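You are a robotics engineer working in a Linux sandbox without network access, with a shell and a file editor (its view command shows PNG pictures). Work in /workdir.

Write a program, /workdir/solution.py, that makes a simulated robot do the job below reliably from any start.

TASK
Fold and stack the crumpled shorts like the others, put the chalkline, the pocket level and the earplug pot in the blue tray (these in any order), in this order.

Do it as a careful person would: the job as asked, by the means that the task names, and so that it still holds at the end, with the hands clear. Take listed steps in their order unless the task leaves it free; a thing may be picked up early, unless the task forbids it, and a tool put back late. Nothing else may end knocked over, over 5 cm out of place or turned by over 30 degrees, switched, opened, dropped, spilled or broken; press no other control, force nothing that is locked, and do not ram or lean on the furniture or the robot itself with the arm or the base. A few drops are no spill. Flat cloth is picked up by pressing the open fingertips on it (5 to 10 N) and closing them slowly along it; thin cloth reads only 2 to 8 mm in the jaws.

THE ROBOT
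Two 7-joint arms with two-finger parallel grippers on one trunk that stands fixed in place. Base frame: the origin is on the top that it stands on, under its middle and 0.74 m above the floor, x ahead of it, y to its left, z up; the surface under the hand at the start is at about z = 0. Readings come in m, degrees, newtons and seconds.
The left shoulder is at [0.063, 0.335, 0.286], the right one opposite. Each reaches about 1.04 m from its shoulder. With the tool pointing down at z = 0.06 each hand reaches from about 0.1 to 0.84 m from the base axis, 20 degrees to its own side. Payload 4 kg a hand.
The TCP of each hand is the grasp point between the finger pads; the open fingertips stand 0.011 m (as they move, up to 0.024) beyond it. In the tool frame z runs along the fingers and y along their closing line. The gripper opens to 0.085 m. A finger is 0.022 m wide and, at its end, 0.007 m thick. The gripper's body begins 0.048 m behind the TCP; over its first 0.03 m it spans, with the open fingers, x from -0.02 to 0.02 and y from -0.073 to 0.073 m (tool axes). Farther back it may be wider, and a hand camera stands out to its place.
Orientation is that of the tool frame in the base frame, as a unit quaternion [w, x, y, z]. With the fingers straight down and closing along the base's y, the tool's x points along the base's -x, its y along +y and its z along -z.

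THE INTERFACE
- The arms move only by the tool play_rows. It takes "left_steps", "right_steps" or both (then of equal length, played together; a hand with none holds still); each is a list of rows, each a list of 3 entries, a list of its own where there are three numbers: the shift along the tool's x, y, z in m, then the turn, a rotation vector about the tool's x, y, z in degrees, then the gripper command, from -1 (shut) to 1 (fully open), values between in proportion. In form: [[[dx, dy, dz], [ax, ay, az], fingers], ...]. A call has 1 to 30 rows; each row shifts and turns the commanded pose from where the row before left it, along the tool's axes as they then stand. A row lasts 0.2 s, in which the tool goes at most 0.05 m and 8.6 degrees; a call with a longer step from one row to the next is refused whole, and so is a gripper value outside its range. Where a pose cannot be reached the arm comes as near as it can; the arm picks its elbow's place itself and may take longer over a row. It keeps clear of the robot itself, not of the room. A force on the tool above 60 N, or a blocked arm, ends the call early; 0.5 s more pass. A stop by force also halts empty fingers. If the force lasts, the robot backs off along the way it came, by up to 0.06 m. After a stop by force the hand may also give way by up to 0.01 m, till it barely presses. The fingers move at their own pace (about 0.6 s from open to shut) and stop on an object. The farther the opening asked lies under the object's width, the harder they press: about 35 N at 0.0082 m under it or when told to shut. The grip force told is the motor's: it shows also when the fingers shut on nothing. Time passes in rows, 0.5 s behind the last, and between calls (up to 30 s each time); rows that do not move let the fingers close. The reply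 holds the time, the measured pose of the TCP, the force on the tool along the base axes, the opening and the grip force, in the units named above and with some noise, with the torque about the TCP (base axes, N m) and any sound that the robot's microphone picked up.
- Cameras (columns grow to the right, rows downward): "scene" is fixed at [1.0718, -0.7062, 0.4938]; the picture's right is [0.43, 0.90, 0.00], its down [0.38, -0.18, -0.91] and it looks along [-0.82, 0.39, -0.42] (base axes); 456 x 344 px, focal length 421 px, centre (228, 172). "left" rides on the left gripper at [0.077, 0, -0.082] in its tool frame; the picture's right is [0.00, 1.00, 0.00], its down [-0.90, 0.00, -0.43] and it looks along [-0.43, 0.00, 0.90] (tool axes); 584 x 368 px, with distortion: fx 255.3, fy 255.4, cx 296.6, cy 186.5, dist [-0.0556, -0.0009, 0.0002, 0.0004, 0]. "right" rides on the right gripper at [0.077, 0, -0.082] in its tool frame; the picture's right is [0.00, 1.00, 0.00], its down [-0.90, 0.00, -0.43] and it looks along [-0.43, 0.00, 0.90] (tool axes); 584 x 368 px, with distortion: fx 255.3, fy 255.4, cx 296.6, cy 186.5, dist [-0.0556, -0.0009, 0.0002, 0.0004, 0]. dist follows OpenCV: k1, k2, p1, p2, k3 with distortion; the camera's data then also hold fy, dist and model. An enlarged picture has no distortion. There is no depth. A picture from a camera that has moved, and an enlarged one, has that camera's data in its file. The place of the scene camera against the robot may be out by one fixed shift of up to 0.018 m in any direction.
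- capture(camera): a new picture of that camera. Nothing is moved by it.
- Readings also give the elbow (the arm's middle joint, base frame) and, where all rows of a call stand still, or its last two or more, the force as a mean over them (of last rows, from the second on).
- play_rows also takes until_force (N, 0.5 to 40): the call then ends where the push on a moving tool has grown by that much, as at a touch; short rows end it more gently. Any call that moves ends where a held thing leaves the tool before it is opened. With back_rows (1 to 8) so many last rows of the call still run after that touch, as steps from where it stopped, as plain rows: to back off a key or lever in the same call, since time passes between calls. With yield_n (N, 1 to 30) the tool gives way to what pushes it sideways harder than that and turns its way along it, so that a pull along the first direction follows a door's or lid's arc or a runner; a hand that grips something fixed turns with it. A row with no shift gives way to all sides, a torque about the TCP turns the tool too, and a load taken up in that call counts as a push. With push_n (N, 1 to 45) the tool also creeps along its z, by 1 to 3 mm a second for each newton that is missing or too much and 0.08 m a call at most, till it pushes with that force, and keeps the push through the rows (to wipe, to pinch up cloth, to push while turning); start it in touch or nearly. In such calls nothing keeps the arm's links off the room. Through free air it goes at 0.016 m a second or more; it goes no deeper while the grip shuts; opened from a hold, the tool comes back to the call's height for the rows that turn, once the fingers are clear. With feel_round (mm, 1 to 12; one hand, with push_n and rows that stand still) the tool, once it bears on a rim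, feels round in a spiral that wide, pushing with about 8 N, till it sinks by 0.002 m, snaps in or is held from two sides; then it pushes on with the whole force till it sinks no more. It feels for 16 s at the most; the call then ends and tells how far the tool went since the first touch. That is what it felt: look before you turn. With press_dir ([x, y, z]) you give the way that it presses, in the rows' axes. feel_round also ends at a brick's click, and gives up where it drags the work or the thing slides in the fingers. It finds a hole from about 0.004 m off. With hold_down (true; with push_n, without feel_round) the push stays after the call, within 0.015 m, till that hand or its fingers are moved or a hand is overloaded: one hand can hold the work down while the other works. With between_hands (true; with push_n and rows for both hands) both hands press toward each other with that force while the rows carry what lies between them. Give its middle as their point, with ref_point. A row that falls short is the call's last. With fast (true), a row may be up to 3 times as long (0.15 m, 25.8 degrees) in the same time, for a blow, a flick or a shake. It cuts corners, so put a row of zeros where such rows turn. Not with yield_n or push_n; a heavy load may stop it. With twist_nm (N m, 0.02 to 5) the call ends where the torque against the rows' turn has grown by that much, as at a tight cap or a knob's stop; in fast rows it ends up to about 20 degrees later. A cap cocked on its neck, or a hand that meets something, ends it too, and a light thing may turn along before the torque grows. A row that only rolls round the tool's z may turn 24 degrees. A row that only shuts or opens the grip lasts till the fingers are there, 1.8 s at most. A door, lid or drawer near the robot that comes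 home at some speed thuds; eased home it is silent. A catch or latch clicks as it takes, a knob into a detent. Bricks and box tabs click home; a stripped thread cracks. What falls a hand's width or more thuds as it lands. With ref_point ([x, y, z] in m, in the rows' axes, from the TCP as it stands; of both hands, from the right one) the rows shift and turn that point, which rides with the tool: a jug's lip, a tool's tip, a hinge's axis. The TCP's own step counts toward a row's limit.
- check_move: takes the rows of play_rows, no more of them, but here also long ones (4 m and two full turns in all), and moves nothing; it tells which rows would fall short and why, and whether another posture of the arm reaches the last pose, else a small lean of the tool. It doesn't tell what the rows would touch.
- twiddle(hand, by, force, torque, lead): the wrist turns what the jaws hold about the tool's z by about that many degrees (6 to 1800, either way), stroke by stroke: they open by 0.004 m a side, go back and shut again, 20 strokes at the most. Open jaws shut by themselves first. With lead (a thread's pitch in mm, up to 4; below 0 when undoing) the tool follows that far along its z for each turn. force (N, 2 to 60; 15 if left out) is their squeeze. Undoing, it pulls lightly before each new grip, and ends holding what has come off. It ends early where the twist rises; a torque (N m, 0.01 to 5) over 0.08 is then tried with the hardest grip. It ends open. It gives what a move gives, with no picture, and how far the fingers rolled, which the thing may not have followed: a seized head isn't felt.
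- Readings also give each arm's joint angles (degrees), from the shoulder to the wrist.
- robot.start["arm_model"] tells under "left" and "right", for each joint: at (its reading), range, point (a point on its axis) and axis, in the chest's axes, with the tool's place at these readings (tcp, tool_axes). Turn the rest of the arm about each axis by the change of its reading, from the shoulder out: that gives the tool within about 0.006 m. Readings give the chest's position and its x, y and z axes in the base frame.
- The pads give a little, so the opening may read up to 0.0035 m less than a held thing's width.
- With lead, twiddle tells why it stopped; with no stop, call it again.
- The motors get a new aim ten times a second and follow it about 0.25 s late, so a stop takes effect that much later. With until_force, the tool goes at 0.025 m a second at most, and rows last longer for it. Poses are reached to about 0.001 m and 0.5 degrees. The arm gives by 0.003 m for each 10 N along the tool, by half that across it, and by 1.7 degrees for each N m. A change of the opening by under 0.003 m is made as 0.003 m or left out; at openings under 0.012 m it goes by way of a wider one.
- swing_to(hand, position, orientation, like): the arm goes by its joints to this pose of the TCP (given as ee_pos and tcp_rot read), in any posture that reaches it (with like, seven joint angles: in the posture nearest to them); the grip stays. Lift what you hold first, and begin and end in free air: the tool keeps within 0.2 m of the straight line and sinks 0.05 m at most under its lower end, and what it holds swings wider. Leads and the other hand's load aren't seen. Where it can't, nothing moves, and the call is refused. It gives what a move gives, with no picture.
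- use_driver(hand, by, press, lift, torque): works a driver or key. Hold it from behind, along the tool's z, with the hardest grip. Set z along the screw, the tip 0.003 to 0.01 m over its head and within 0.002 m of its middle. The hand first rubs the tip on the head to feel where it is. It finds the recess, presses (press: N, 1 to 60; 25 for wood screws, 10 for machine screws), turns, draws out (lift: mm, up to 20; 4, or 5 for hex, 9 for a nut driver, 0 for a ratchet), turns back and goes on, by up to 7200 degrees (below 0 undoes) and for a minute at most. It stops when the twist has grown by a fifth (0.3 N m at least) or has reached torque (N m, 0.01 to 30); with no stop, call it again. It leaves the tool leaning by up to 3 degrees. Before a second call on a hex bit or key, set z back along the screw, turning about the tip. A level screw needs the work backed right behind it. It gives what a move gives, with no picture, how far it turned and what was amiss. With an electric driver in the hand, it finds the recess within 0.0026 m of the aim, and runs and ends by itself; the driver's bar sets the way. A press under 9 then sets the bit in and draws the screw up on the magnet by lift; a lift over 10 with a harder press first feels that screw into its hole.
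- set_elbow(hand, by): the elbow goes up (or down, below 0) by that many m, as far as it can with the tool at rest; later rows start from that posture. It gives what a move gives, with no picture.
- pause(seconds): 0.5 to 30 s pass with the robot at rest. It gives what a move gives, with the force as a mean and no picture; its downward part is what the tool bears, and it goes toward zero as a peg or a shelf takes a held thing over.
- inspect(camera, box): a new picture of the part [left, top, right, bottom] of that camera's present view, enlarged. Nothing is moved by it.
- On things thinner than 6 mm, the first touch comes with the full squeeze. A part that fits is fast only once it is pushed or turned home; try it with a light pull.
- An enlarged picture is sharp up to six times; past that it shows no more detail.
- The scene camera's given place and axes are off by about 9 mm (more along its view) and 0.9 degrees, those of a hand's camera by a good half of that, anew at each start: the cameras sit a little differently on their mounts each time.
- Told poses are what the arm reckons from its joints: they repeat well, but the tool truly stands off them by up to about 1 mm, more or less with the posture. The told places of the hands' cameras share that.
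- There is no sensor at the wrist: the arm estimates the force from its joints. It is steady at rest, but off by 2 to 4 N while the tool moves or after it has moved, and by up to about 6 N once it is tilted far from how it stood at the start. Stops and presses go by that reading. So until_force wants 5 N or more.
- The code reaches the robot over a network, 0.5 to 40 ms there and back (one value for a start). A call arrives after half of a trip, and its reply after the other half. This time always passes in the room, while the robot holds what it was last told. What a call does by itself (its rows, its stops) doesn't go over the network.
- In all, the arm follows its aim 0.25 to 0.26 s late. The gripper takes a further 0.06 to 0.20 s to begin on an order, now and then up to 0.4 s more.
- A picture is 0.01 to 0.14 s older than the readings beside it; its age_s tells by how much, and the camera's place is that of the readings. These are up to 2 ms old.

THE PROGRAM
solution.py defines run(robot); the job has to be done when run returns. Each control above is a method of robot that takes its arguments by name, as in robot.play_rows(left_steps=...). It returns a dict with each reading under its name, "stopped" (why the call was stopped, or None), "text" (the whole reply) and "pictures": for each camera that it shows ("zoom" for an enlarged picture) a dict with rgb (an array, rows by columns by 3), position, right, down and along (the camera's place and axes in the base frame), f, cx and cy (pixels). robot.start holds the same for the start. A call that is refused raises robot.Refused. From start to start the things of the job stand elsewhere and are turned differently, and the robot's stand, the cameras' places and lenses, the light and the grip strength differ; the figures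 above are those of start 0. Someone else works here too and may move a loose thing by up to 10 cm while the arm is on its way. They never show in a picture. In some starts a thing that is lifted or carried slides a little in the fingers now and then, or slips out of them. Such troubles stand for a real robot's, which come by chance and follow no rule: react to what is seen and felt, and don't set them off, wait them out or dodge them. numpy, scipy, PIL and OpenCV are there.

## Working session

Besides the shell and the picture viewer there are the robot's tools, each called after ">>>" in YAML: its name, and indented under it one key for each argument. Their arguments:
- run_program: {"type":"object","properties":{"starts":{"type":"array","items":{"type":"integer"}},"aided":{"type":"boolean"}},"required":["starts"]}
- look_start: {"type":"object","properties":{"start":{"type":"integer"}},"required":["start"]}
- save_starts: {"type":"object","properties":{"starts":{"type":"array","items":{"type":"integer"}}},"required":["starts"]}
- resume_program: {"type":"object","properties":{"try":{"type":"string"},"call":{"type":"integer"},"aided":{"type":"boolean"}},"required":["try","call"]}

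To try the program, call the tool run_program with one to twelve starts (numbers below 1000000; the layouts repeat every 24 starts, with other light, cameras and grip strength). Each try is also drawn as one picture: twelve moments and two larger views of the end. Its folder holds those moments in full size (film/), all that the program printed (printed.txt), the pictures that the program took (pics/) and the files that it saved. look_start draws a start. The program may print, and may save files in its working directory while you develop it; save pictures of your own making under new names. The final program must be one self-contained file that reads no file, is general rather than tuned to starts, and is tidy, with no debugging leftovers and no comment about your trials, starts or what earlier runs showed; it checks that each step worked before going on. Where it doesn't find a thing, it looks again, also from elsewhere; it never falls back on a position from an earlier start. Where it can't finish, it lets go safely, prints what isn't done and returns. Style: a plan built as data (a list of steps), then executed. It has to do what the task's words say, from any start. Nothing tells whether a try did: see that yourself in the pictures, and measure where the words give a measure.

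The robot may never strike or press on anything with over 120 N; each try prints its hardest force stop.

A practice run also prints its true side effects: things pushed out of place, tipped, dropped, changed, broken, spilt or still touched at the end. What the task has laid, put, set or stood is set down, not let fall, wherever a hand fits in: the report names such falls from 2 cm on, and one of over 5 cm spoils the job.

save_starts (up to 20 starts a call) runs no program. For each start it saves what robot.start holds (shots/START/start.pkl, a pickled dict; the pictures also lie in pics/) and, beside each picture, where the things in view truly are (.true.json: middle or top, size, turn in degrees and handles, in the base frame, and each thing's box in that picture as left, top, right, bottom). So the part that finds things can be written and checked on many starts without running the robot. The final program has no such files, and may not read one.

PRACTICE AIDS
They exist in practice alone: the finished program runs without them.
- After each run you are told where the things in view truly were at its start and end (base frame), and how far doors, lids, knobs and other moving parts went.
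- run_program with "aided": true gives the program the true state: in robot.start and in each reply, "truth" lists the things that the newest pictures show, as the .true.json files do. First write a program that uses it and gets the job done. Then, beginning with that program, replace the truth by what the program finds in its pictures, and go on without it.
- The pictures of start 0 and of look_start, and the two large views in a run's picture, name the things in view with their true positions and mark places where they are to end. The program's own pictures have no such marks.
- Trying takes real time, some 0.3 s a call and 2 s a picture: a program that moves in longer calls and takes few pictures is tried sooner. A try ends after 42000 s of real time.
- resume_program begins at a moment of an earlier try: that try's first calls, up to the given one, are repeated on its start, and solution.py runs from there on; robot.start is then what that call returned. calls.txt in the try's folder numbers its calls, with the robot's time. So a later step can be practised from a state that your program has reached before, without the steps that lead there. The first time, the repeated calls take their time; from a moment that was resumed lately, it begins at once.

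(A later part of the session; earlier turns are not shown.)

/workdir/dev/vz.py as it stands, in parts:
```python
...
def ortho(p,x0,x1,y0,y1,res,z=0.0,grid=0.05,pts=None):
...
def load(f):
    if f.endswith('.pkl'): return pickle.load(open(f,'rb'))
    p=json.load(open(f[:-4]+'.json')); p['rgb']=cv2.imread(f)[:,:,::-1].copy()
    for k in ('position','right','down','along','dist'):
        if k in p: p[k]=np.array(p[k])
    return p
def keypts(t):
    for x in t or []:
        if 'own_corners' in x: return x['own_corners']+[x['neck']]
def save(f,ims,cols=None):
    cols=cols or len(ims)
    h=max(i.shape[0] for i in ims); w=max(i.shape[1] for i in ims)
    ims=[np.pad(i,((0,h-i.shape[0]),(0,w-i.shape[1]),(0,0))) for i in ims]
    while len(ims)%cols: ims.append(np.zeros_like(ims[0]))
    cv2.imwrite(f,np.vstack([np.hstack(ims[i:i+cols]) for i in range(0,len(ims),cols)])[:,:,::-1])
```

>>> run_program:
  starts: [0,1,2,3,4,5,6,7,8,9,10,11]
  aided: true

```text
start 0: the program ran to its end; ended at 76 s after 37 calls; force stops 0; side effects: none; picture: runs/006_start0/film.png
truly, at the start (base frame, m): green work shorts middle [0.526, -0.709, 0.033], its own corners (two of the hem, then the upper outer ends) [[0.578, -0.705, 0.001], [0.543, -0.591, 0.001], [0.435, -0.606, 0.003], [0.447, -0.757, 0.003]], the middle of its top edge [0.49, -0.638, 0.001], 18% lying open; chalkline middle [0.224, -0.023, 0.023], turned -97.0 degrees; blue tray top [0.23, 0.195, 0.013], turned 0.0 degrees; pocket level middle [0.129, -0.033, 0.019], turned 173.0 degrees; earplug pot middle [0.106, 0.038, 0.025], turned 72.0 degrees; folded green shorts middle [0.494, 0.143, 0.024], turned 91.0 degrees; folded green shorts middle [0.513, 0.158, 0.008], turned 89.0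 degrees; pocket job board middle [0.23, 0.11, 0.005], turned 0.0 degrees
truly, at the end (base frame, m): green work shorts middle [0.522, -0.298, 0.015], its own corners (two of the hem, then the upper outer ends) [[0.481, -0.576, 0.011], [0.596, -0.452, 0.001], [0.479, -0.223, 0.001], [0.548, -0.316, 0.001]], the middle of its top edge [0.496, -0.219, 0.012], 37% lying open; chalkline middle [0.224, -0.023, 0.023], turned -97.0 degrees; blue tray top [0.23, 0.195, 0.013], turned 0.0 degrees; pocket level middle [0.129, -0.033, 0.019], turned 173.0 degrees; earplug pot middle [0.106, 0.038, 0.025], turned 72.0 degrees; folded green shorts middle [0.482, 0.15, 0.024], turned 90.0 degrees; folded green shorts middle [0.507, 0.161, 0.008], turned 88.0 degrees; blue tray middle [0.23, 0.195, 0.029], turned 0.0 degrees
; the commanded pose now lies on the row's line, as far along as the tool got
0.0 0.0 24.0 [-0.2, 1.0, 1.2]
STOP stopped in row 4 (left hand): the force on the tool changed by as much as was asked; the commanded pose now lies on the row's line, as far along as the tool got
0 0 54.9 [1.4, 0.2, 4.0]
STOP stopped in row 11 (left hand): the force on the tool changed by as much as was asked; the commanded pose now lies on the row's line, as far along as the tool got
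-0.11 0.12 24.1 [-0.1, 0.2, 0.4]
STOP stopped in row 4 (left hand): the force on the tool changed by as much as was asked; the commanded pose now lies on the row's line, as far along as the tool got
0.0 0.12 55.1 [0.5, 1.2, 3.3]
STOP stopped in row 3 (left hand): the force on the tool changed by as much as was asked; the commanded pose now lies on the row's line, as far along as the tool got
-0.12 -0.1 55.5 [0.2, 0.6, 1.5]
STOP stopped in row 4 (left hand): the force on the tool changed by as much as was asked; the commanded pose now lies on the row's line, as far along as the tool got
0.11 0.14 54.9 [0.9, 0.6, 0.4]
STOP stopped in row 9 (left hand): the force on the tool changed by as much as was asked; the commanded pose now lies on the row's line, as far along as the tool got
-0.15 -0.1 33.0 [0.7, 1.0, 2.8]
STOP stopped in row 11 (left hand): the force on the tool changed by as much as was asked; the commanded pose now lies on the row's line, as far along as the tool got
0.15 -0.1 24.2 [0.9, 0.8, 1.9]
variant 0 heap turn 29.38265368163968 yaw 29.38265368163968
low [(array([ 0.459, -0.753,  0.032]), [-0.3, -0.8, 1.2])]
shut right 8.1 [ 0.459 -0.754  0.031] [-0.7, -0.9, 7.1] 0.0065 5.2
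short right 0.006 [ 0.504 -0.659  0.676] [ 0.5   -0.657  0.68 ]
0.0016
hang 68.2 {'centre': [0.548, -0.657, 0.476], 'corners': [[0.411, -0.666, 0.293], [0.592, -0.734, 0.321], [0.669, -0.621, 0.406], [0.559, -0.544, 0.454]], 'top_z': 0.687, 'own_corners': [[0.5, -0.718, 0.198], [0.632, -0.665, 0.303], [0.488, -0.637, 0.527], [0.554, -0.557, 0.431]], 'lies_open': 0.13, 'neck': [0.514, -0.635, 0.548]}
short right 0.01 [ 0.49  -0.097  0.041] [ 0.48  -0.097  0.04 ]
0.0016
end 75.9 {'centre': [0.522, -0.298, 0.015], 'corners': [[0.372, -0.483, 0.012], [0.476, -0.581, 0.022], [0.582, -0.138, 0.009], [0.455, -0.119, 0.008]], 'top_z': 0.049, 'own_corners': [[0.481, -0.576, 0.011], [0.596, -0.452, 0.001], [0.479, -0.223, 0.001], [0.548, -0.316, 0.001]], 'lies_open': 0.37, 'neck': [0.496, -0.219, 0.012]}
real 496.501606464386

start 1: the program ran to its end; ended at 25 s after 10 calls; force stops 0; side effects: none; picture: runs/006_start1/film.png
truly, at the start (base frame, m): green work shorts middle [0.576, -0.66, 0.033], its own corners (two of the hem, then the upper outer ends) [[0.624, -0.681, 0.001], [0.649, -0.566, 0.001], [0.548, -0.525, 0.003], [0.484, -0.663, 0.003]], the middle of its top edge [0.58, -0.58, 0.001], 18% lying open; chalkline middle [0.164, 0.099, 0.023], turned 167.0 degrees; blue tray top [0.269, 0.237, 0.013], turned 1.0 degrees; pocket level middle [0.277, 0.002, 0.019], turned 71.0 degrees; earplug pot middle [0.201, -0.002, 0.029], turned -107.0 degrees; folded green shorts middle [0.544, 0.194, 0.024], turned 91.0 degrees; folded green shorts middle [0.563, 0.208, 0.008], turned 89.0 degrees
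truly, at the end (base frame, m): green work shorts middle [0.487, -0.355, 0.015], its own corners (two of the hem, then the upper outer ends) [[0.457, -0.411, 0.001], [0.597, -0.615, 0.002], [0.582, -0.356, 0.002], [0.473, -0.069, 0.001]], the middle of its top edge [0.482, -0.246, 0.003], 37% lying open; chalkline middle [0.164, 0.099, 0.023], turned 167.0 degrees; blue tray top [0.269, 0.237, 0.013], turned 1.0 degrees; pocket level middle [0.277, 0.002, 0.019], turned 71.0 degrees; earplug pot middle [0.201, -0.002, 0.029], turned -107.0 degrees; folded green shorts middle [0.544, 0.194, 0.024], turned 91.0 degrees; folded green shorts middle [0.563, 0.208, 0.008], turned 89.0 degrees; blue tray middle [0.269, 0.237, 0.029], turned 1.0 degrees; pocket job board middle [0.27, 0.152, 0.005], turned 1.0 degrees
variant 1 heap turn -0.03232116056582868 yaw 89.96767883943417
low [(array([ 0.494, -0.666,  0.032]), [0.6, 1.7, 4.1])]
shut right 7.9 [ 0.495 -0.666  0.029] [-0.6, 2.6, 7.3] 0.0019 35.4
0.0015
hang 16.6 {'centre': [0.51, -0.617, 0.328], 'corners': [[0.406, -0.689, 0.225], [0.608, -0.718, 0.109], [0.605, -0.541, 0.312], [0.442, -0.542, 0.204]], 'top_z': 0.66, 'own_corners': [[0.456, -0.542, 0.2], [0.579, -0.659, 0.005], [0.61, -0.583, 0.311], [0.534, -0.59, 0.634]], 'lies_open': 0.13, 'neck': [0.571, -0.552, 0.444]}
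0.0015
end 25.4 {'centre': [0.487, -0.355, 0.015], 'corners': [[0.432, -0.08, 0.018], [0.579, -0.638, 0.001], [0.652, -0.586, 0.008], [0.469, -0.05, 0.005]], 'top_z': 0.044, 'own_corners': [[0.457, -0.411, 0.001], [0.597, -0.615, 0.002], [0.582, -0.356, 0.002], [0.473, -0.069, 0.001]], 'lies_open': 0.37, 'neck': [0.482, -0.246, 0.003]}
real 384.80925583839417

start 2: the program ran to its end; ended at 14 s after 10 calls; force stops 0; side effects: none; picture: runs/006_start2/film.png
truly, at the start (base frame, m): green work shorts middle [0.557, -0.561, 0.033], its own corners (two of the hem, then the upper outer ends) [[0.609, -0.552, 0.001], [0.564, -0.442, 0.001], [0.458, -0.466, 0.003], [0.482, -0.615, 0.003]], the middle of its top edge [0.515, -0.493, 0.001], 18% lying open; chalkline middle [0.211, 0.199, 0.023], turned 2.0 degrees; blue tray top [0.265, 0.331, 0.013], turned -4.0 degrees; pocket level middle [0.254, 0.082, 0.019], turned 32.0 degrees; earplug pot middle [0.163, 0.108, 0.029], turned 93.0 degrees; folded green shorts middle [0.544, 0.294, 0.024], turned 91.0 degrees; folded green shorts middle [0.563, 0.308, 0.008], turned 89.0 degrees; pocket job board middle [0.259, 0.246, 0.005], turned -4.0 degrees; blue tray middle [0.265, 0.331, 0.029], turned -4.0 degrees
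truly, at the end (base frame, m): green work shorts middle [0.557, -0.561, 0.033], its own corners (two of the hem, then the upper outer ends) [[0.609, -0.552, 0.001], [0.564, -0.442, 0.001], [0.458, -0.466, 0.003], [0.482, -0.615, 0.003]], the middle of its top edge [0.515, -0.493, 0.001], 18% lying open; chalkline middle [0.211, 0.199, 0.023], turned 2.0 degrees; blue tray top [0.265, 0.331, 0.013], turned -4.0 degrees; pocket level middle [0.254, 0.082, 0.019], turned 32.0 degrees; earplug pot middle [0.163, 0.108, 0.029], turned 93.0 degrees; folded green shorts middle [0.544, 0.294, 0.024], turned 91.0 degrees; folded green shorts middle [0.563, 0.308, 0.008], turned 89.0 degrees; blue tray middle [0.265, 0.331, 0.029], turned -4.0 degrees; pocket job board middle [0.259, 0.246, 0.005], turned -4.0 degrees
variant 2 heap turn 33.85388725443667 yaw 78.85388725443667
short left 0.117 [0.449 0.279 0.358] [0.45  0.394 0.38 ]
short right 0.174 [ 0.478 -0.458  0.252] [ 0.491 -0.611  0.17 ]
short right 0.267 [ 0.476 -0.459  0.25 ] [ 0.491 -0.611  0.031]
low [(array([ 0.476, -0.459,  0.25 ]), [0.2, 0.9, 1.4])]
shut right 2.6 [ 0.477 -0.459  0.239] [0.3, -1.3, 1.4] 0.0 27.0
short right 0.441 [ 0.476 -0.458  0.242] [ 0.5   -0.506  0.68 ]
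0.0
hang 6.1 {'centre': [0.557, -0.561, 0.033], 'corners': [[0.425, -0.542, 0.01], [0.564, -0.687, 0.001], [0.662, -0.496, 0.001], [0.525, -0.429, 0.007]], 'top_z': 0.123, 'own_corners': [[0.609, -0.552, 0.001], [0.564, -0.442, 0.001], [0.458, -0.466, 0.003], [0.482, -0.615, 0.003]], 'lies_open': 0.18, 'neck': [0.515, -0.493, 0.001]}
0.0
end 14.1 {'centre': [0.557, -0.561, 0.033], 'corners': [[0.425, -0.542, 0.01], [0.564, -0.687, 0.001], [0.662, -0.496, 0.001], [0.525, -0.429, 0.007]], 'top_z': 0.123, 'own_corners': [[0.609, -0.552, 0.001], [0.564, -0.442, 0.001], [0.458, -0.466, 0.003], [0.482, -0.615, 0.003]], 'lies_open': 0.18, 'neck': [0.515, -0.493, 0.001]}
real 39.80259084701538

start 3: the program ran to its end; ended at 16 s after 8 calls; force stops 0; side effects: none; picture: runs/006_start3/film.png
truly, at the start (base frame, m): green work shorts middle [0.568, -0.73, 0.033], its own corners (two of the hem, then the upper outer ends) [[0.62, -0.727, 0.001], [0.589, -0.613, 0.001], [0.481, -0.624, 0.003], [0.487, -0.775, 0.003]], the middle of its top edge [0.534, -0.658, 0.001], 18% lying open; chalkline middle [0.169, 0.01, 0.023], turned 25.0 degrees; blue tray top [0.272, 0.138, 0.013], turned -1.0 degrees; pocket level middle [0.216, -0.11, 0.019], turned 117.0 degrees; earplug pot middle [0.336, -0.033, 0.029], turned -1.0 degrees; folded green shorts middle [0.544, 0.1, 0.024], turned 90.0 degrees; folded green shorts middle [0.564, 0.114, 0.008], turned 87.0 degrees; pocket job board middle [0.27, 0.053, 0.005], turned -1.0 degrees; blue tray middle [0.272, 0.138, 0.029], turned -1.0 degrees
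truly, at the end (base frame, m): green work shorts middle [0.566, -0.731, 0.032], its own corners (two of the hem, then the upper outer ends) [[0.62, -0.727, 0.001], [0.586, -0.611, 0.001], [0.476, -0.625, 0.004], [0.488, -0.778, 0.002]], the middle of its top edge [0.532, -0.658, 0.001], 18% lying open; chalkline middle [0.169, 0.01, 0.023], turned 25.0 degrees; blue tray top [0.272, 0.138, 0.013], turned -1.0 degrees; pocket level middle [0.216, -0.11, 0.019], turned 117.0 degrees; earplug pot middle [0.336, -0.033, 0.029], turned -1.0 degrees; folded green shorts middle [0.544, 0.1, 0.024], turned 90.0 degrees; folded green shorts middle [0.564, 0.114, 0.008], turned 87.0 degrees; blue tray middle [0.272, 0.138, 0.029], turned -1.0 degrees; pocket job board middle [0.27, 0.053, 0.005], turned -1.0 degrees
variant 3 heap turn 27.154604099077147 yaw 27.154604099077147
low [(array([ 0.498, -0.771,  0.031]), [1.1, 1.6, 1.7])]
shut right 7.3 [ 0.498 -0.771  0.029] [-2.1, 2.8, 6.9] 0.0071 6.6
STOP stopped in row 4 (right hand): the held thing left the tool; the commanded pose is now the measured one
0.0
end 16.4 {'centre': [0.566, -0.731, 0.032], 'corners': [[0.436, -0.698, 0.01], [0.56, -0.856, 0.001], [0.68, -0.67, 0.011], [0.547, -0.596, 0.005]], 'top_z': 0.121, 'own_corners': [[0.62, -0.727, 0.001], [0.586, -0.611, 0.001], [0.476, -0.625, 0.004], [0.488, -0.778, 0.002]], 'lies_open': 0.18, 'neck': [0.532, -0.658, 0.001]}
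real 258.9560761451721

start 4: the program ran to its end; ended at 21 s after 8 calls; force stops 0; side effects: none; picture: runs/006_start4/film.png
truly, at the start (base frame, m): green work shorts middle [0.566, -0.799, 0.033], its own corners (two of the hem, then the upper outer ends) [[0.618, -0.787, 0.001], [0.568, -0.68, 0.001], [0.463, -0.708, 0.003], [0.495, -0.857, 0.003]], the middle of its top edge [0.521, -0.733, 0.001], 18% lying open; chalkline middle [0.232, -0.094, 0.023], turned 8.0 degrees; blue tray top [0.272, 0.042, 0.013], turned 2.0 degrees; pocket level middle [0.254, -0.212, 0.019], turned -82.0 degrees; earplug pot middle [0.318, -0.1, 0.029], turned 151.0 degrees; folded green shorts middle [0.544, -0.006, 0.024], turned 91.0 degrees; folded green shorts middle [0.563, 0.008, 0.008], turned 89.0 degrees; pocket job board middle [0.274, -0.043, 0.005], turned 2.0 degrees; blue tray middle [0.272, 0.042, 0.029], turned 2.0 degrees
truly, at the end (base frame, m): green work shorts middle [0.445, -0.401, 0.024], its own corners (two of the hem, then the upper outer ends) [[0.327, -0.576, 0.002], [0.559, -0.52, 0.004], [0.588, -0.419, 0.004], [0.502, -0.278, 0.002]], the middle of its top edge [0.515, -0.418, 0.002], 27% lying open; chalkline middle [0.232, -0.094, 0.023], turned 8.0 degrees; blue tray top [0.272, 0.042, 0.013], turned 2.0 degrees; pocket level middle [0.254, -0.212, 0.019], turned -82.0 degrees; earplug pot middle [0.318, -0.1, 0.029], turned 151.0 degrees; folded green shorts middle [0.544, -0.006, 0.024], turned 91.0 degrees; folded green shorts middle [0.563, 0.008, 0.008], turned 89.0 degrees; blue tray middle [0.272, 0.042, 0.029], turned 2.0 degrees; pocket job board middle [0.274, -0.043, 0.005], turned 2.0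 degrees
variant 4 heap turn 37.34543466889778 yaw -52.65456533110222
low [(array([ 0.504, -0.852,  0.033]), [-0.3, 1.1, 2.3])]
shut right 3.6 [ 0.505 -0.852  0.029] [-0.3, 2.1, 6.9] 0.001 23.5
0.001
end 21.1 {'centre': [0.445, -0.401, 0.024], 'corners': [[0.278, -0.472, 0.007], [0.312, -0.58, 0.003], [0.571, -0.523, 0.01], [0.503, -0.258, 0.009]], 'top_z': 0.093, 'own_corners': [[0.327, -0.576, 0.002], [0.559, -0.52, 0.004], [0.588, -0.419, 0.004], [0.502, -0.278, 0.002]], 'lies_open': 0.27, 'neck': [0.515, -0.418, 0.002]}
real 345.7645745277405

start 5: the program ran to its end; ended at 8 s after 8 calls; force stops 0; side effects: none; picture: runs/006_start5/film.png
truly, at the start (base frame, m): green work shorts middle [0.576, -0.529, 0.033], its own corners (two of the hem, then the upper outer ends) [[0.629, -0.53, 0.001], [0.606, -0.414, 0.001], [0.497, -0.417, 0.003], [0.492, -0.568, 0.003]], the middle of its top edge [0.548, -0.454, 0.001], 18% lying open; chalkline middle [0.236, 0.243, 0.023], turned -22.0 degrees; blue tray top [0.269, 0.374, 0.013], turned -5.0 degrees; pocket level middle [0.177, 0.138, 0.019], turned -171.0 degrees; earplug pot middle [0.323, 0.199, 0.029], turned -5.0 degrees; pocket job board middle [0.262, 0.289, 0.005], turned -5.0 degrees; folded green shorts middle [0.544, 0.294, 0.024], turned 91.0 degrees
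truly, at the end (base frame, m): green work shorts middle [0.576, -0.529, 0.033], its own corners (two of the hem, then the upper outer ends) [[0.629, -0.53, 0.001], [0.606, -0.414, 0.001], [0.497, -0.417, 0.003], [0.492, -0.568, 0.003]], the middle of its top edge [0.548, -0.454, 0.001], 18% lying open; chalkline middle [0.236, 0.243, 0.023], turned -22.0 degrees; blue tray top [0.269, 0.374, 0.013], turned -5.0 degrees; pocket level middle [0.177, 0.138, 0.019], turned -171.0 degrees; earplug pot middle [0.323, 0.199, 0.029], turned -5.0 degrees; folded green shorts middle [0.544, 0.294, 0.024], turned 91.0 degrees; folded green shorts middle [0.563, 0.308, 0.008], turned 89.0 degrees; blue tray middle [0.269, 0.374, 0.029], turned -5.0 degrees; pocket job board middle [0.262, 0.289, 0.005], turned -5.0 degrees
variant 5 heap turn 23.004768808095122 yaw 68.00476880809512
short left 0.105 [0.422 0.293 0.376] [0.45  0.394 0.38 ]
short right 0.13 [ 0.494 -0.45   0.229] [ 0.502 -0.566  0.17 ]
short right 0.226 [ 0.494 -0.45   0.225] [ 0.502 -0.566  0.031]
low [(array([ 0.494, -0.45 ,  0.225]), [-0.2, 0.7, 1.2])]
shut right 2.5 [ 0.493 -0.45   0.215] [-0.8, 1.1, 1.8] 0.0 22.6
short right 0.535 [ 0.489 -0.45   0.219] [0.48  0.054 0.04 ]
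0.0
short right 0.279 [ 0.489 -0.448  0.23 ] [ 0.42  -0.256  0.42 ]
end 7.5 {'centre': [0.576, -0.529, 0.033], 'corners': [[0.45, -0.485, 0.01], [0.559, -0.655, 0.001], [0.692, -0.486, 0.001], [0.571, -0.393, 0.007]], 'top_z': 0.123, 'own_corners': [[0.629, -0.53, 0.001], [0.606, -0.414, 0.001], [0.497, -0.417, 0.003], [0.492, -0.568, 0.003]], 'lies_open': 0.18, 'neck': [0.548, -0.454, 0.001]}
real 21.856279134750366

start 6: the program ran to its end; ended at 17 s after 8 calls; force stops 0; side effects: none; picture: runs/006_start6/film.png
truly, at the start (base frame, m): green work shorts middle [0.561, -0.472, 0.033], its own corners (two of the hem, then the upper outer ends) [[0.613, -0.47, 0.001], [0.583, -0.355, 0.001], [0.474, -0.365, 0.003], [0.48, -0.517, 0.003]], the middle of its top edge [0.528, -0.4, 0.001], 18% lying open; chalkline middle [0.236, 0.21, 0.023], turned 6.0 degrees; blue tray top [0.28, 0.345, 0.013], turned 0.0 degrees; pocket level middle [0.179, 0.133, 0.019], turned -158.0 degrees; earplug pot middle [0.327, 0.192, 0.029], turned 77.0 degrees; pocket job board middle [0.28, 0.26, 0.005], turned 0.0 degrees; folded green shorts middle [0.544, 0.294, 0.024], turned 91.0 degrees; blue tray middle [0.28, 0.345, 0.029], turned 0.0 degrees; folded green shorts middle [0.563, 0.308, 0.008], turned 89.0 degrees
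truly, at the end (base frame, m): green work shorts middle [0.559, -0.473, 0.032], its own corners (two of the hem, then the upper outer ends) [[0.613, -0.47, 0.001], [0.582, -0.355, 0.001], [0.473, -0.365, 0.003], [0.479, -0.517, 0.002]], the middle of its top edge [0.527, -0.399, 0.001], 18% lying open; chalkline middle [0.236, 0.21, 0.023], turned 6.0 degrees; blue tray top [0.28, 0.345, 0.013], turned 0.0 degrees; pocket level middle [0.179, 0.133, 0.019], turned -158.0 degrees; earplug pot middle [0.327, 0.192, 0.029], turned 77.0 degrees; folded green shorts middle [0.544, 0.294, 0.024], turned 91.0 degrees; folded green shorts middle [0.563, 0.308, 0.008], turned 89.0 degrees; blue tray middle [0.28, 0.345, 0.029], turned 0.0 degrees; pocket job board middle [0.28, 0.26, 0.005], turned 0.0 degrees
variant 6 heap turn 27.154604099077147 yaw 27.154604099077147
low [(array([ 0.492, -0.513,  0.032]), [-1.4, -1.8, 3.1])]
shut right 7.7 [ 0.491 -0.513  0.032] [-1.2, -3.7, 8.2] 0.0067 4.9
STOP stopped in row 4 (right hand): the held thing left the tool; the commanded pose is now the measured one
0.0
end 16.8 {'centre': [0.559, -0.473, 0.032], 'corners': [[0.43, -0.435, 0.01], [0.553, -0.598, 0.001], [0.673, -0.413, 0.011], [0.544, -0.337, 0.007]], 'top_z': 0.12, 'own_corners': [[0.613, -0.47, 0.001], [0.582, -0.355, 0.001], [0.473, -0.365, 0.003], [0.479, -0.517, 0.002]], 'lies_open': 0.18, 'neck': [0.527, -0.399, 0.001]}
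real 255.121919631958

start 7: the program ran to its end; ended at 8 s after 8 calls; force stops 0; side effects: none; picture: runs/006_start7/film.png
truly, at the start (base frame, m): green work shorts middle [0.499, -0.502, 0.033], its own corners (two of the hem, then the upper outer ends) [[0.549, -0.519, 0.001], [0.563, -0.402, 0.001], [0.458, -0.371, 0.003], [0.407, -0.514, 0.003]], the middle of its top edge [0.495, -0.423, 0.001], 18% lying open; chalkline middle [0.193, 0.239, 0.023], turned -97.0 degrees; blue tray top [0.26, 0.388, 0.013], turned -3.0 degrees; pocket level middle [0.219, 0.136, 0.019], turned -141.0 degrees; earplug pot middle [0.32, 0.215, 0.029], turned -3.0 degrees; folded green shorts middle [0.548, 0.335, 0.024], turned 91.0 degrees; folded green shorts middle [0.567, 0.35, 0.008], turned 88.0 degrees; pocket job board middle [0.256, 0.303, 0.005], turned -3.0 degrees; blue tray middle [0.26, 0.388, 0.029], turned -3.0 degrees
truly, at the end (base frame, m): green work shorts middle [0.499, -0.502, 0.033], its own corners (two of the hem, then the upper outer ends) [[0.549, -0.519, 0.001], [0.563, -0.402, 0.001], [0.458, -0.371, 0.003], [0.407, -0.514, 0.003]], the middle of its top edge [0.495, -0.423, 0.001], 18% lying open; chalkline middle [0.193, 0.239, 0.023], turned -97.0 degrees; blue tray top [0.26, 0.388, 0.013], turned -3.0 degrees; pocket level middle [0.219, 0.136, 0.019], turned -141.0 degrees; earplug pot middle [0.32, 0.215, 0.029], turned -3.0 degrees; folded green shorts middle [0.548, 0.335, 0.024], turned 91.0 degrees; folded green shorts middle [0.567, 0.35, 0.008], turned 88.0 degrees; blue tray middle [0.26, 0.388, 0.029], turned -3.0 degrees; pocket job board middle [0.256, 0.303, 0.005], turned -3.0 degrees
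variant 7 heap turn 5.531407971172513 yaw 95.53140797117251
short left 0.092 [0.444 0.343 0.376] [0.45  0.435 0.38 ]
short right 0.141 [ 0.42  -0.393  0.24 ] [ 0.417 -0.515  0.17 ]
short right 0.239 [ 0.419 -0.393  0.237] [ 0.417 -0.515  0.031]
low [(array([ 0.419, -0.393,  0.237]), [-0.6, 0.9, 1.2])]
shut right 3.3 [ 0.419 -0.393  0.218] [-0.5, 0.4, 1.7] 0.0 25.6
short right 0.525 [ 0.418 -0.393  0.224] [0.48  0.095 0.04 ]
0.0
short right 0.254 [ 0.417 -0.392  0.237] [ 0.42  -0.215  0.42 ]
end 8.4 {'centre': [0.499, -0.502, 0.033], 'corners': [[0.392, -0.422, 0.01], [0.444, -0.616, 0.001], [0.622, -0.497, 0.001], [0.535, -0.371, 0.007]], 'top_z': 0.123, 'own_corners': [[0.549, -0.519, 0.001], [0.563, -0.402, 0.001], [0.458, -0.371, 0.003], [0.407, -0.514, 0.003]], 'lies_open': 0.18, 'neck': [0.495, -0.423, 0.001]}
real 23.32093048095703

start 8: the program ran to its end; ended at 15 s after 8 calls; force stops 0; side effects: none; picture: runs/006_start8/film.png
truly, at the start (base frame, m): green work shorts middle [0.561, -0.752, 0.033], its own corners (two of the hem, then the upper outer ends) [[0.61, -0.773, 0.001], [0.633, -0.657, 0.001], [0.531, -0.618, 0.003], [0.469, -0.757, 0.003]], the middle of its top edge [0.563, -0.672, 0.001], 18% lying open; chalkline middle [0.184, -0.01, 0.023], turned -29.0 degrees; blue tray top [0.224, 0.144, 0.013], turned 10.0 degrees; pocket level middle [0.289, -0.098, 0.019], turned 137.0 degrees; earplug pot middle [0.32, -0.011, 0.029], turned 10.0 degrees; folded green shorts middle [0.54, 0.101, 0.024], turned 90.0 degrees; folded green shorts middle [0.559, 0.115, 0.008], turned 88.0 degrees; pocket job board middle [0.239, 0.061, 0.005], turned 10.0 degrees
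truly, at the end (base frame, m): green work shorts middle [0.498, -0.371, 0.019], its own corners (two of the hem, then the upper outer ends) [[0.564, -0.627, 0.019], [0.599, -0.487, 0.002], [0.555, -0.218, 0.006], [0.459, -0.325, 0.001]], the middle of its top edge [0.555, -0.395, 0.002], 40% lying open; chalkline middle [0.184, -0.01, 0.023], turned -29.0 degrees; blue tray top [0.224, 0.144, 0.013], turned 10.0 degrees; pocket level middle [0.289, -0.098, 0.019], turned 137.0 degrees; earplug pot middle [0.32, -0.011, 0.029], turned 10.0 degrees; folded green shorts middle [0.54, 0.101, 0.024], turned 90.0 degrees; folded green shorts middle [0.559, 0.115, 0.008], turned 88.0 degrees; blue tray middle [0.224, 0.144, 0.029], turned 10.0 degrees
variant 8 heap turn 1.2108406534907488 yaw 46.21084065349075
low [(array([ 0.478, -0.759,  0.032]), [-1.9, -1.1, 6.3])]
shut right 2.5 [ 0.479 -0.76   0.031] [-0.3, -2.5, 6.6] 0.0017 39.4
0.0007
end 15.5 {'centre': [0.498, -0.371, 0.019], 'corners': [[0.378, -0.228, 0.013], [0.562, -0.633, 0.005], [0.681, -0.419, 0.005], [0.503, -0.134, 0.016]], 'top_z': 0.067, 'own_corners': [[0.564, -0.627, 0.019], [0.599, -0.487, 0.002], [0.555, -0.218, 0.006], [0.459, -0.325, 0.001]], 'lies_open': 0.4, 'neck': [0.555, -0.395, 0.002]}
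real 253.2219114303589

start 9: the program ran to its end; ended at 18 s after 10 calls; force stops 0; side effects: none; picture: runs/006_start9/film.png
truly, at the start (base frame, m): green work shorts middle [0.496, -0.781, 0.033], its own corners (two of the hem, then the upper outer ends) [[0.547, -0.795, 0.001], [0.555, -0.677, 0.001], [0.45, -0.651, 0.003], [0.405, -0.796, 0.003]], the middle of its top edge [0.489, -0.701, 0.001], 18% lying open; chalkline middle [0.199, -0.014, 0.023], turned 14.0 degrees; pocket level middle [0.196, -0.097, 0.019], turned 18.0 degrees; earplug pot middle [0.315, -0.033, 0.029], turned 8.0 degrees; folded green shorts middle [0.544, 0.093, 0.024], turned 91.0 degrees; folded green shorts middle [0.563, 0.108, 0.008], turned 89.0 degrees; pocket job board middle [0.236, 0.042, 0.005], turned 8.0 degrees; blue tray middle [0.225, 0.126, 0.029], turned 8.0 degrees
truly, at the end (base frame, m): green work shorts middle [0.495, -0.78, 0.033], its own corners (two of the hem, then the upper outer ends) [[0.547, -0.795, 0.001], [0.555, -0.677, 0.001], [0.449, -0.648, 0.003], [0.405, -0.796, 0.003]], the middle of its top edge [0.489, -0.7, 0.001], 18% lying open; chalkline middle [0.199, -0.014, 0.023], turned 14.0 degrees; blue tray top [0.225, 0.126, 0.013], turned 8.0 degrees; pocket level middle [0.196, -0.097, 0.019], turned 18.0 degrees; earplug pot middle [0.315, -0.033, 0.029], turned 8.0 degrees; folded green shorts middle [0.544, 0.093, 0.024], turned 91.0 degrees; folded green shorts middle [0.563, 0.108, 0.008], turned 89.0 degrees; blue tray middle [0.225, 0.126, 0.029], turned 8.0 degrees
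variant 9 heap turn 7.460190801913313 yaw 7.460190801913313
low [(array([ 0.41 , -0.704,  0.031]), [-1.2, 1.2, -0.8])]
shut right 2.7 [ 0.412 -0.706  0.029] [-2.3, 0.7, 7.3] 0.0 20.9
0.0
hang 9.7 {'centre': [0.495, -0.78, 0.033], 'corners': [[0.383, -0.701, 0.008], [0.447, -0.897, 0.001], [0.619, -0.769, 0.001], [0.526, -0.648, 0.007]], 'top_z': 0.123, 'own_corners': [[0.547, -0.795, 0.001], [0.555, -0.677, 0.001], [0.449, -0.648, 0.003], [0.405, -0.796, 0.003]], 'lies_open': 0.18, 'neck': [0.489, -0.7, 0.001]}
0.0
end 18.1 {'centre': [0.495, -0.78, 0.033], 'corners': [[0.383, -0.701, 0.008], [0.447, -0.897, 0.001], [0.619, -0.769, 0.001], [0.526, -0.648, 0.007]], 'top_z': 0.123, 'own_corners': [[0.547, -0.795, 0.001], [0.555, -0.677, 0.001], [0.449, -0.648, 0.003], [0.405, -0.796, 0.003]], 'lies_open': 0.18, 'neck': [0.489, -0.7, 0.001]}
real 141.78596353530884

start 10: the program ran to its end; ended at 19 s after 10 calls; force stops 0; side effects: none; picture: runs/006_start10/film.png
truly, at the start (base frame, m): green work shorts middle [0.491, -0.586, 0.033], its own corners (two of the hem, then the upper outer ends) [[0.543, -0.598, 0.001], [0.543, -0.479, 0.001], [0.436, -0.461, 0.003], [0.402, -0.608, 0.003]], the middle of its top edge [0.478, -0.508, 0.001], 18% lying open; chalkline middle [0.219, 0.193, 0.023], turned 9.0 degrees; blue tray top [0.256, 0.33, 0.013], turned 3.0 degrees; pocket level middle [0.214, 0.086, 0.019], turned 64.0 degrees; earplug pot middle [0.333, 0.163, 0.029], turned 3.0 degrees; folded green shorts middle [0.542, 0.288, 0.024], turned 91.0 degrees; folded green shorts middle [0.561, 0.303, 0.008], turned 88.0 degrees; pocket job board middle [0.26, 0.245, 0.005], turned 3.0 degrees; blue tray middle [0.256, 0.33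, 0.029], turned 3.0 degrees
truly, at the end (base frame, m): green work shorts middle [0.535, -0.293, 0.021], its own corners (two of the hem, then the upper outer ends) [[0.599, -0.436, 0.001], [0.562, -0.341, 0.001], [0.457, -0.077, 0.001], [0.385, -0.312, 0.019]], the middle of its top edge [0.428, -0.231, 0.002], 38% lying open; chalkline middle [0.219, 0.193, 0.023], turned 9.0 degrees; blue tray top [0.256, 0.33, 0.013], turned 3.0 degrees; pocket level middle [0.214, 0.086, 0.019], turned 64.0 degrees; earplug pot middle [0.333, 0.163, 0.029], turned 3.0 degrees; folded green shorts middle [0.542, 0.288, 0.024], turned 91.0 degrees; folded green shorts middle [0.561, 0.303, 0.008], turned 88.0 degrees; blue tray middle [0.256, 0.33, 0.029], turned 3.0 degrees; pocket job board middle [0.26, 0.245, 0.005], turned 3.0 degrees
variant 10 heap turn 11.98466768525816 yaw -78.01533231474184
low [(array([ 0.399, -0.516,  0.031]), [-0.8, -1.0, 2.5])]
shut right 2.9 [ 0.4   -0.516  0.03 ] [-0.7, -1.0, 6.6] 0.0029 23.0
0.0023
hang 10.9 {'centre': [0.544, -0.517, 0.367], 'corners': [[0.492, -0.6, 0.262], [0.613, -0.628, 0.171], [0.664, -0.466, 0.203], [0.464, -0.414, 0.331]], 'top_z': 0.68, 'own_corners': [[0.645, -0.585, 0.094], [0.581, -0.446, 0.211], [0.504, -0.474, 0.609], [0.454, -0.458, 0.391]], 'lies_open': 0.17, 'neck': [0.517, -0.42, 0.419]}
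short right 0.11 [ 0.489 -0.036  0.11 ] [0.48  0.048 0.04 ]
0.0023
end 19.2 {'centre': [0.535, -0.293, 0.021], 'corners': [[0.39, -0.216, 0.006], [0.591, -0.518, 0.038], [0.687, -0.416, 0.017], [0.496, -0.03, 0.02]], 'top_z': 0.082, 'own_corners': [[0.599, -0.436, 0.001], [0.562, -0.341, 0.001], [0.457, -0.077, 0.001], [0.385, -0.312, 0.019]], 'lies_open': 0.38, 'neck': [0.428, -0.231, 0.002]}
real 279.1942799091339

start 11: the program ran to its end; ended at 25 s after 10 calls; force stops 0; side effects: none; picture: runs/006_start11/film.png
truly, at the start (base frame, m): green work shorts middle [0.581, -0.848, 0.033], its own corners (two of the hem, then the upper outer ends) [[0.63, -0.866, 0.001], [0.647, -0.749, 0.001], [0.543, -0.716, 0.003], [0.489, -0.858, 0.003]], the middle of its top edge [0.579, -0.769, 0.001], 18% lying open; chalkline middle [0.236, -0.09, 0.023], turned 6.0 degrees; blue tray top [0.28, 0.045, 0.013], turned 0.0 degrees; pocket level middle [0.201, -0.208, 0.019], turned 112.0 degrees; earplug pot middle [0.319, -0.12, 0.029], turned -178.0 degrees; folded green shorts middle [0.544, -0.007, 0.024], turned 91.0 degrees; folded green shorts middle [0.563, 0.008, 0.008], turned 89.0 degrees; blue tray middle [0.28, 0.045, 0.029], turned 0.0 degrees; pocket job board middle [0.28, -0.04, 0.005], turned 0.0 degrees
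truly, at the end (base frame, m): green work shorts middle [0.477, -0.539, 0.016], its own corners (two of the hem, then the upper outer ends) [[0.432, -0.829, 0.008], [0.554, -0.705, 0.017], [0.532, -0.29, 0.003], [0.558, -0.482, 0.001]], the middle of its top edge [0.574, -0.475, 0.002], 40% lying open; chalkline middle [0.236, -0.09, 0.023], turned 6.0 degrees; blue tray top [0.28, 0.045, 0.013], turned 0.0 degrees; pocket level middle [0.201, -0.208, 0.019], turned 112.0 degrees; earplug pot middle [0.319, -0.12, 0.029], turned -178.0 degrees; folded green shorts middle [0.544, -0.007, 0.024], turned 91.0 degrees; folded green shorts middle [0.563, 0.008, 0.008], turned 89.0 degrees; blue tray middle [0.28, 0.045, 0.029], turned 0.0 degrees; pocket job board middle [0.28, -0.04, 0.005], turned 0.0 degrees
variant 11 heap turn 4.30344790169184 yaw 49.30344790169184
low [(array([ 0.498, -0.767,  0.032]), [0.4, 0.4, 0.4])]
shut right 7.3 [ 0.499 -0.768  0.03 ] [-1.7, 1.4, 7.3] 0.0067 4.2
short right 0.04 [ 0.497 -0.803  0.64 ] [ 0.5   -0.807  0.68 ]
0.0027
hang 16.1 {'centre': [0.524, -0.807, 0.31], 'corners': [[0.418, -0.819, 0.12], [0.528, -0.931, 0.078], [0.635, -0.764, 0.296], [0.497, -0.723, 0.236]], 'top_z': 0.639, 'own_corners': [[0.486, -0.898, 0.019], [0.566, -0.846, 0.155], [0.559, -0.786, 0.59], [0.602, -0.734, 0.342]], 'lies_open': 0.13, 'neck': [0.606, -0.808, 0.399]}
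0.0027
end 24.5 {'centre': [0.477, -0.539, 0.016], 'corners': [[0.423, -0.83, 0.016], [0.511, -0.794, 0.008], [0.51, -0.254, 0.004], [0.455, -0.25, 0.003]], 'top_z': 0.059, 'own_corners': [[0.432, -0.829, 0.008], [0.554, -0.705, 0.017], [0.532, -0.29, 0.003], [0.558, -0.482, 0.001]], 'lies_open': 0.4, 'neck': [0.574, -0.475, 0.002]}
real 373.9813849925995
```

```bash
cd /workdir; for i in 0 1 2 3 4 5 6 7 8 9 10 11; do d=$(ls -d runs/*_start$i | tail -1); echo $d $(stat -c %y $d/solution.py $d/a.pkl $d/d.pkl | cut -c12-19); done
```

```text
runs/006_start0 01:30:04 01:32:59 01:38:22
runs/006_start1 01:30:04 01:30:13 01:36:30
runs/006_start2 01:30:03 01:30:10 01:30:44
runs/006_start3 01:30:44 01:30:53 01:35:04
runs/006_start4 01:30:04 01:30:13 01:35:51
runs/006_start5 01:30:41 01:30:48 01:31:03
runs/006_start6 01:30:45 01:30:53 01:35:01
runs/006_start7 01:30:40 01:30:48 01:31:05
runs/006_start8 01:30:04 01:30:10 01:34:18
runs/006_start9 01:30:43 01:30:49 01:33:06
runs/006_start10 01:30:40 01:30:49 01:35:20
runs/006_start11 01:30:02 01:30:08 01:36:17
```

```bash
cd /workdir
grep -v STOP runs/006_start0/printed.txt | head -6; python3 - <<'E'
import pickle
for s in range(24):
    d=pickle.load(open(f'shots/{s}/start.pkl','rb'))
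    print(s,d['left_joint angles'],d['right_joint angles'])
E
cat > t.py <<'E'
import sys; sys.path.insert(0,'dev')
from vz import *
ims=[]
for s in (0,1,4,8,10,11):
    p,t=load(f'runs/006_start{s}/d.pkl'); k=keypts(t); y=[x for x in t if 'own_corners' in x][0]['centre'][1]
    ims.append(ortho(p,0.25,0.75,y-0.38,y+0.38,0.0011,0.01,grid=0.1,pts=k))
save('v/a.png',ims,2)
E
python3 t.py
```

```text
0.085 0.0853 10.9 [0.9, 0.6, 2.4]
0.06 0.0605 18.9 [0.8, 0.6, 1.3]
0.04 0.0405 22.8 [0.6, 1.4, 2.2]
0.025 0.0257 24.0 [1.5, 0.3, 0.5]
0.013 0.0135 24.6 [0.8, -0.3, 0.8]
0.0 0.0 24.0 [-0.2, 1.0, 1.2]
0 [31.0, 30.3, -17.3, 55.2, 8.6, 95.6, 134.9] [-11.9, 30.8, 32.8, 76.4, -16.5, 77.5, -135.6]
1 [36.7, 33.1, -11.9, 49.9, 6.5, 97.5, 134.2] [-1.3, 12.0, 34.2, 97.7, -7.1, 72.4, -143.0]
2 [14.0, 20.9, -23.5, 79.6, 8.3, 81.1, 142.5] [-40.8, 30.6, -78.6, 83.0, 29.9, 90.3, 144.2]
3 [46.5, 36.6, 3.8, 42.8, -2.3, 100.7, 136.1] [45.6, 22.6, 88.0, 98.1, -22.8, 81.8, -134.3]
4 [45.8, 35.7, 3.3, 44.4, -1.9, 100.0, 136.7] [-28.9, 16.4, 14.5, 84.6, -4.2, 79.5, -136.4]
5 [25.0, 11.1, -16.3, 83.3, 3.1, 86.0, 138.7] [-29.6, 28.8, -65.7, 81.2, 26.2, 86.3, 145.1]
6 [20.5, 10.3, -20.2, 86.5, 3.6, 83.9, 139.2] [-34.6, 33.3, -71.6, 90.0, 32.0, 80.0, 140.2]
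7 [5.3, 14.8, -25.8, 80.0, 6.4, 86.7, 149.2] [-10.2, 16.9, -46.5, 80.2, 12.2, 87.9, 144.5]
8 [45.3, 35.0, 3.4, 45.4, -1.9, 99.4, 137.0] [0.0, 6.6, 32.4, 89.0, -3.7, 85.4, -147.5]
9 [31.8, 41.7, -8.2, 49.6, 5.5, 89.0, 141.9] [-11.5, 4.7, 23.2, 91.7, -1.9, 84.0, -145.2]
10 [-1.7, 18.9, -37.3, 88.2, 11.7, 76.8, 143.2] [116.7, -30.3, 72.2, 101.3, 28.7, 88.9, 132.3]
11 [34.3, 30.1, -11.0, 54.7, 5.5, 95.6, 136.6] [17.6, 20.0, 56.3, 80.2, -16.6, 88.4, -142.4]
12 [6.1, 20.1, -31.3, 83.2, 10.5, 79.6, 142.2] [-24.5, 33.7, -65.1, 83.8, 30.6, 81.8, 138.9]
13 [15.4, 9.1, -24.6, 86.9, 3.8, 84.8, 140.0] [-42.7, 31.6, -81.1, 84.6, 31.2, 89.9, 143.1]
14 [15.4, 22.4, -23.6, 79.8, 8.9, 79.7, 141.0] [-43.8, 38.9, -86.3, 92.6, 39.0, 85.6, 135.1]
15 [3.5, 18.9, -32.4, 84.7, 10.1, 79.3, 143.6] [120.7, -31.0, 74.1, 100.0, 29.7, 89.4, 130.5]
16 [2.4, 20.9, -34.7, 88.6, 12.2, 74.2, 141.3] [-24.9, 33.3, -64.9, 83.9, 30.1, 81.8, 139.2]
17 [4.2, 18.0, -30.8, 83.2, 9.1, 81.3, 144.8] [-47.4, 35.7, -87.7, 89.9, 35.7, 88.7, 139.1]
18 [43.0, 32.3, 2.4, 50.3, -1.3, 97.4, 138.9] [-24.5, 16.1, 17.4, 87.9, -4.9, 76.8, -137.6]
19 [44.6, 32.3, 6.0, 50.4, -3.3, 97.4, 140.0] [12.4, 32.6, 52.1, 77.4, -25.4, 82.0, -141.4]
20 [13.3, 24.4, -27.6, 83.0, 11.4, 75.4, 138.3] [122.3, -30.3, 75.7, 98.8, 29.4, 89.7, 130.7]
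21 [44.4, 32.2, 5.5, 51.5, -2.9, 96.4, 139.9] [-1.2, 7.1, 32.2, 96.3, -3.8, 77.7, -146.0]
22 [50.2, 37.1, 10.1, 48.3, -6.1, 95.0, 137.3] [-32.5, 22.8, 11.9, 85.6, -4.8, 72.1, -135.1]
23 [16.9, 10.0, -23.9, 87.2, 4.0, 83.7, 139.2] [121.1, -28.3, 75.4, 95.8, 27.4, 91.7, 133.4]
```

View /workdir/v/a.png

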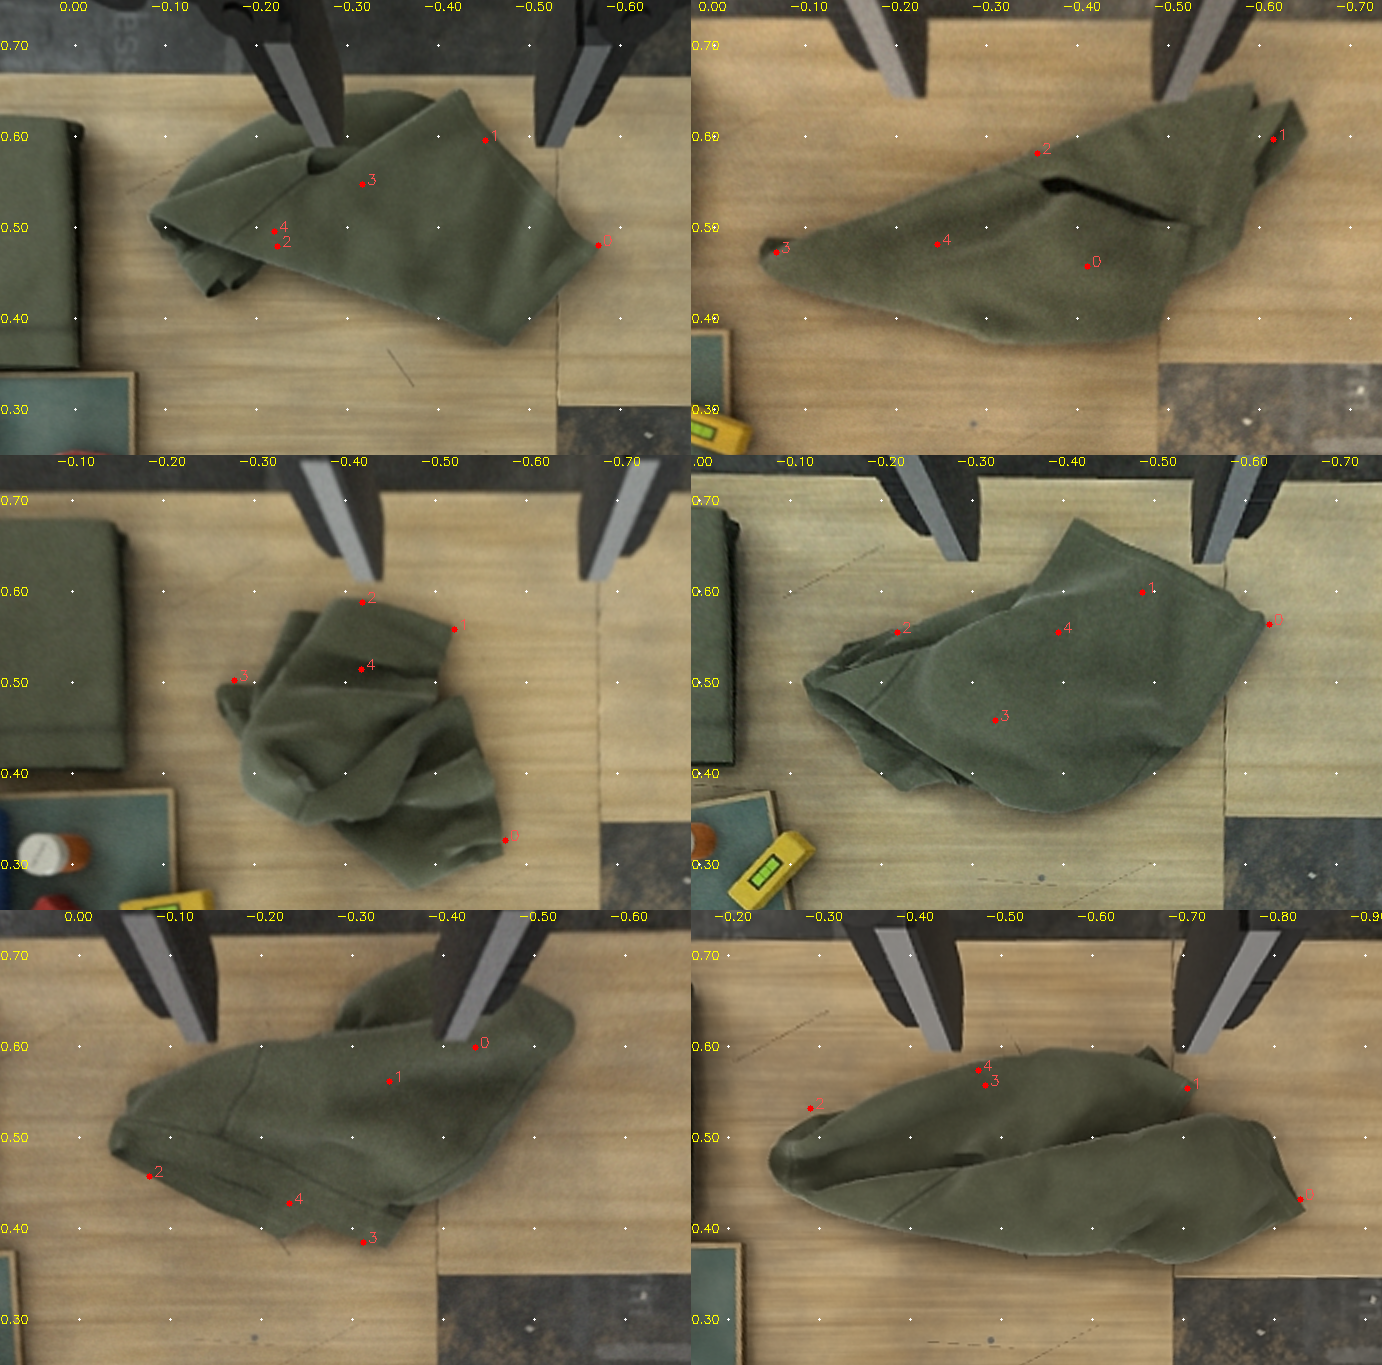

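```bash
cd /workdir
cat > t.py <<'E'
import sys; sys.path.insert(0,'dev')
from vz import *
ims=[]
for s in (1,4,8,9,10,11):
    p,t=load(f'runs/006_start{s}/b.pkl'); im=cv2.resize(p['rgb'][100:320,170:420],None,fx=1.6,fy=1.6,interpolation=cv2.INTER_CUBIC)
    im=(255*(im/255.)**0.7).astype('u1'); cv2.putText(im,str(s),(5,25),0,0.9,(255,255,0),2); ims.append(im)
save('v/a.png',ims,3)
E
python3 t.py
```

```text
(no output)
```

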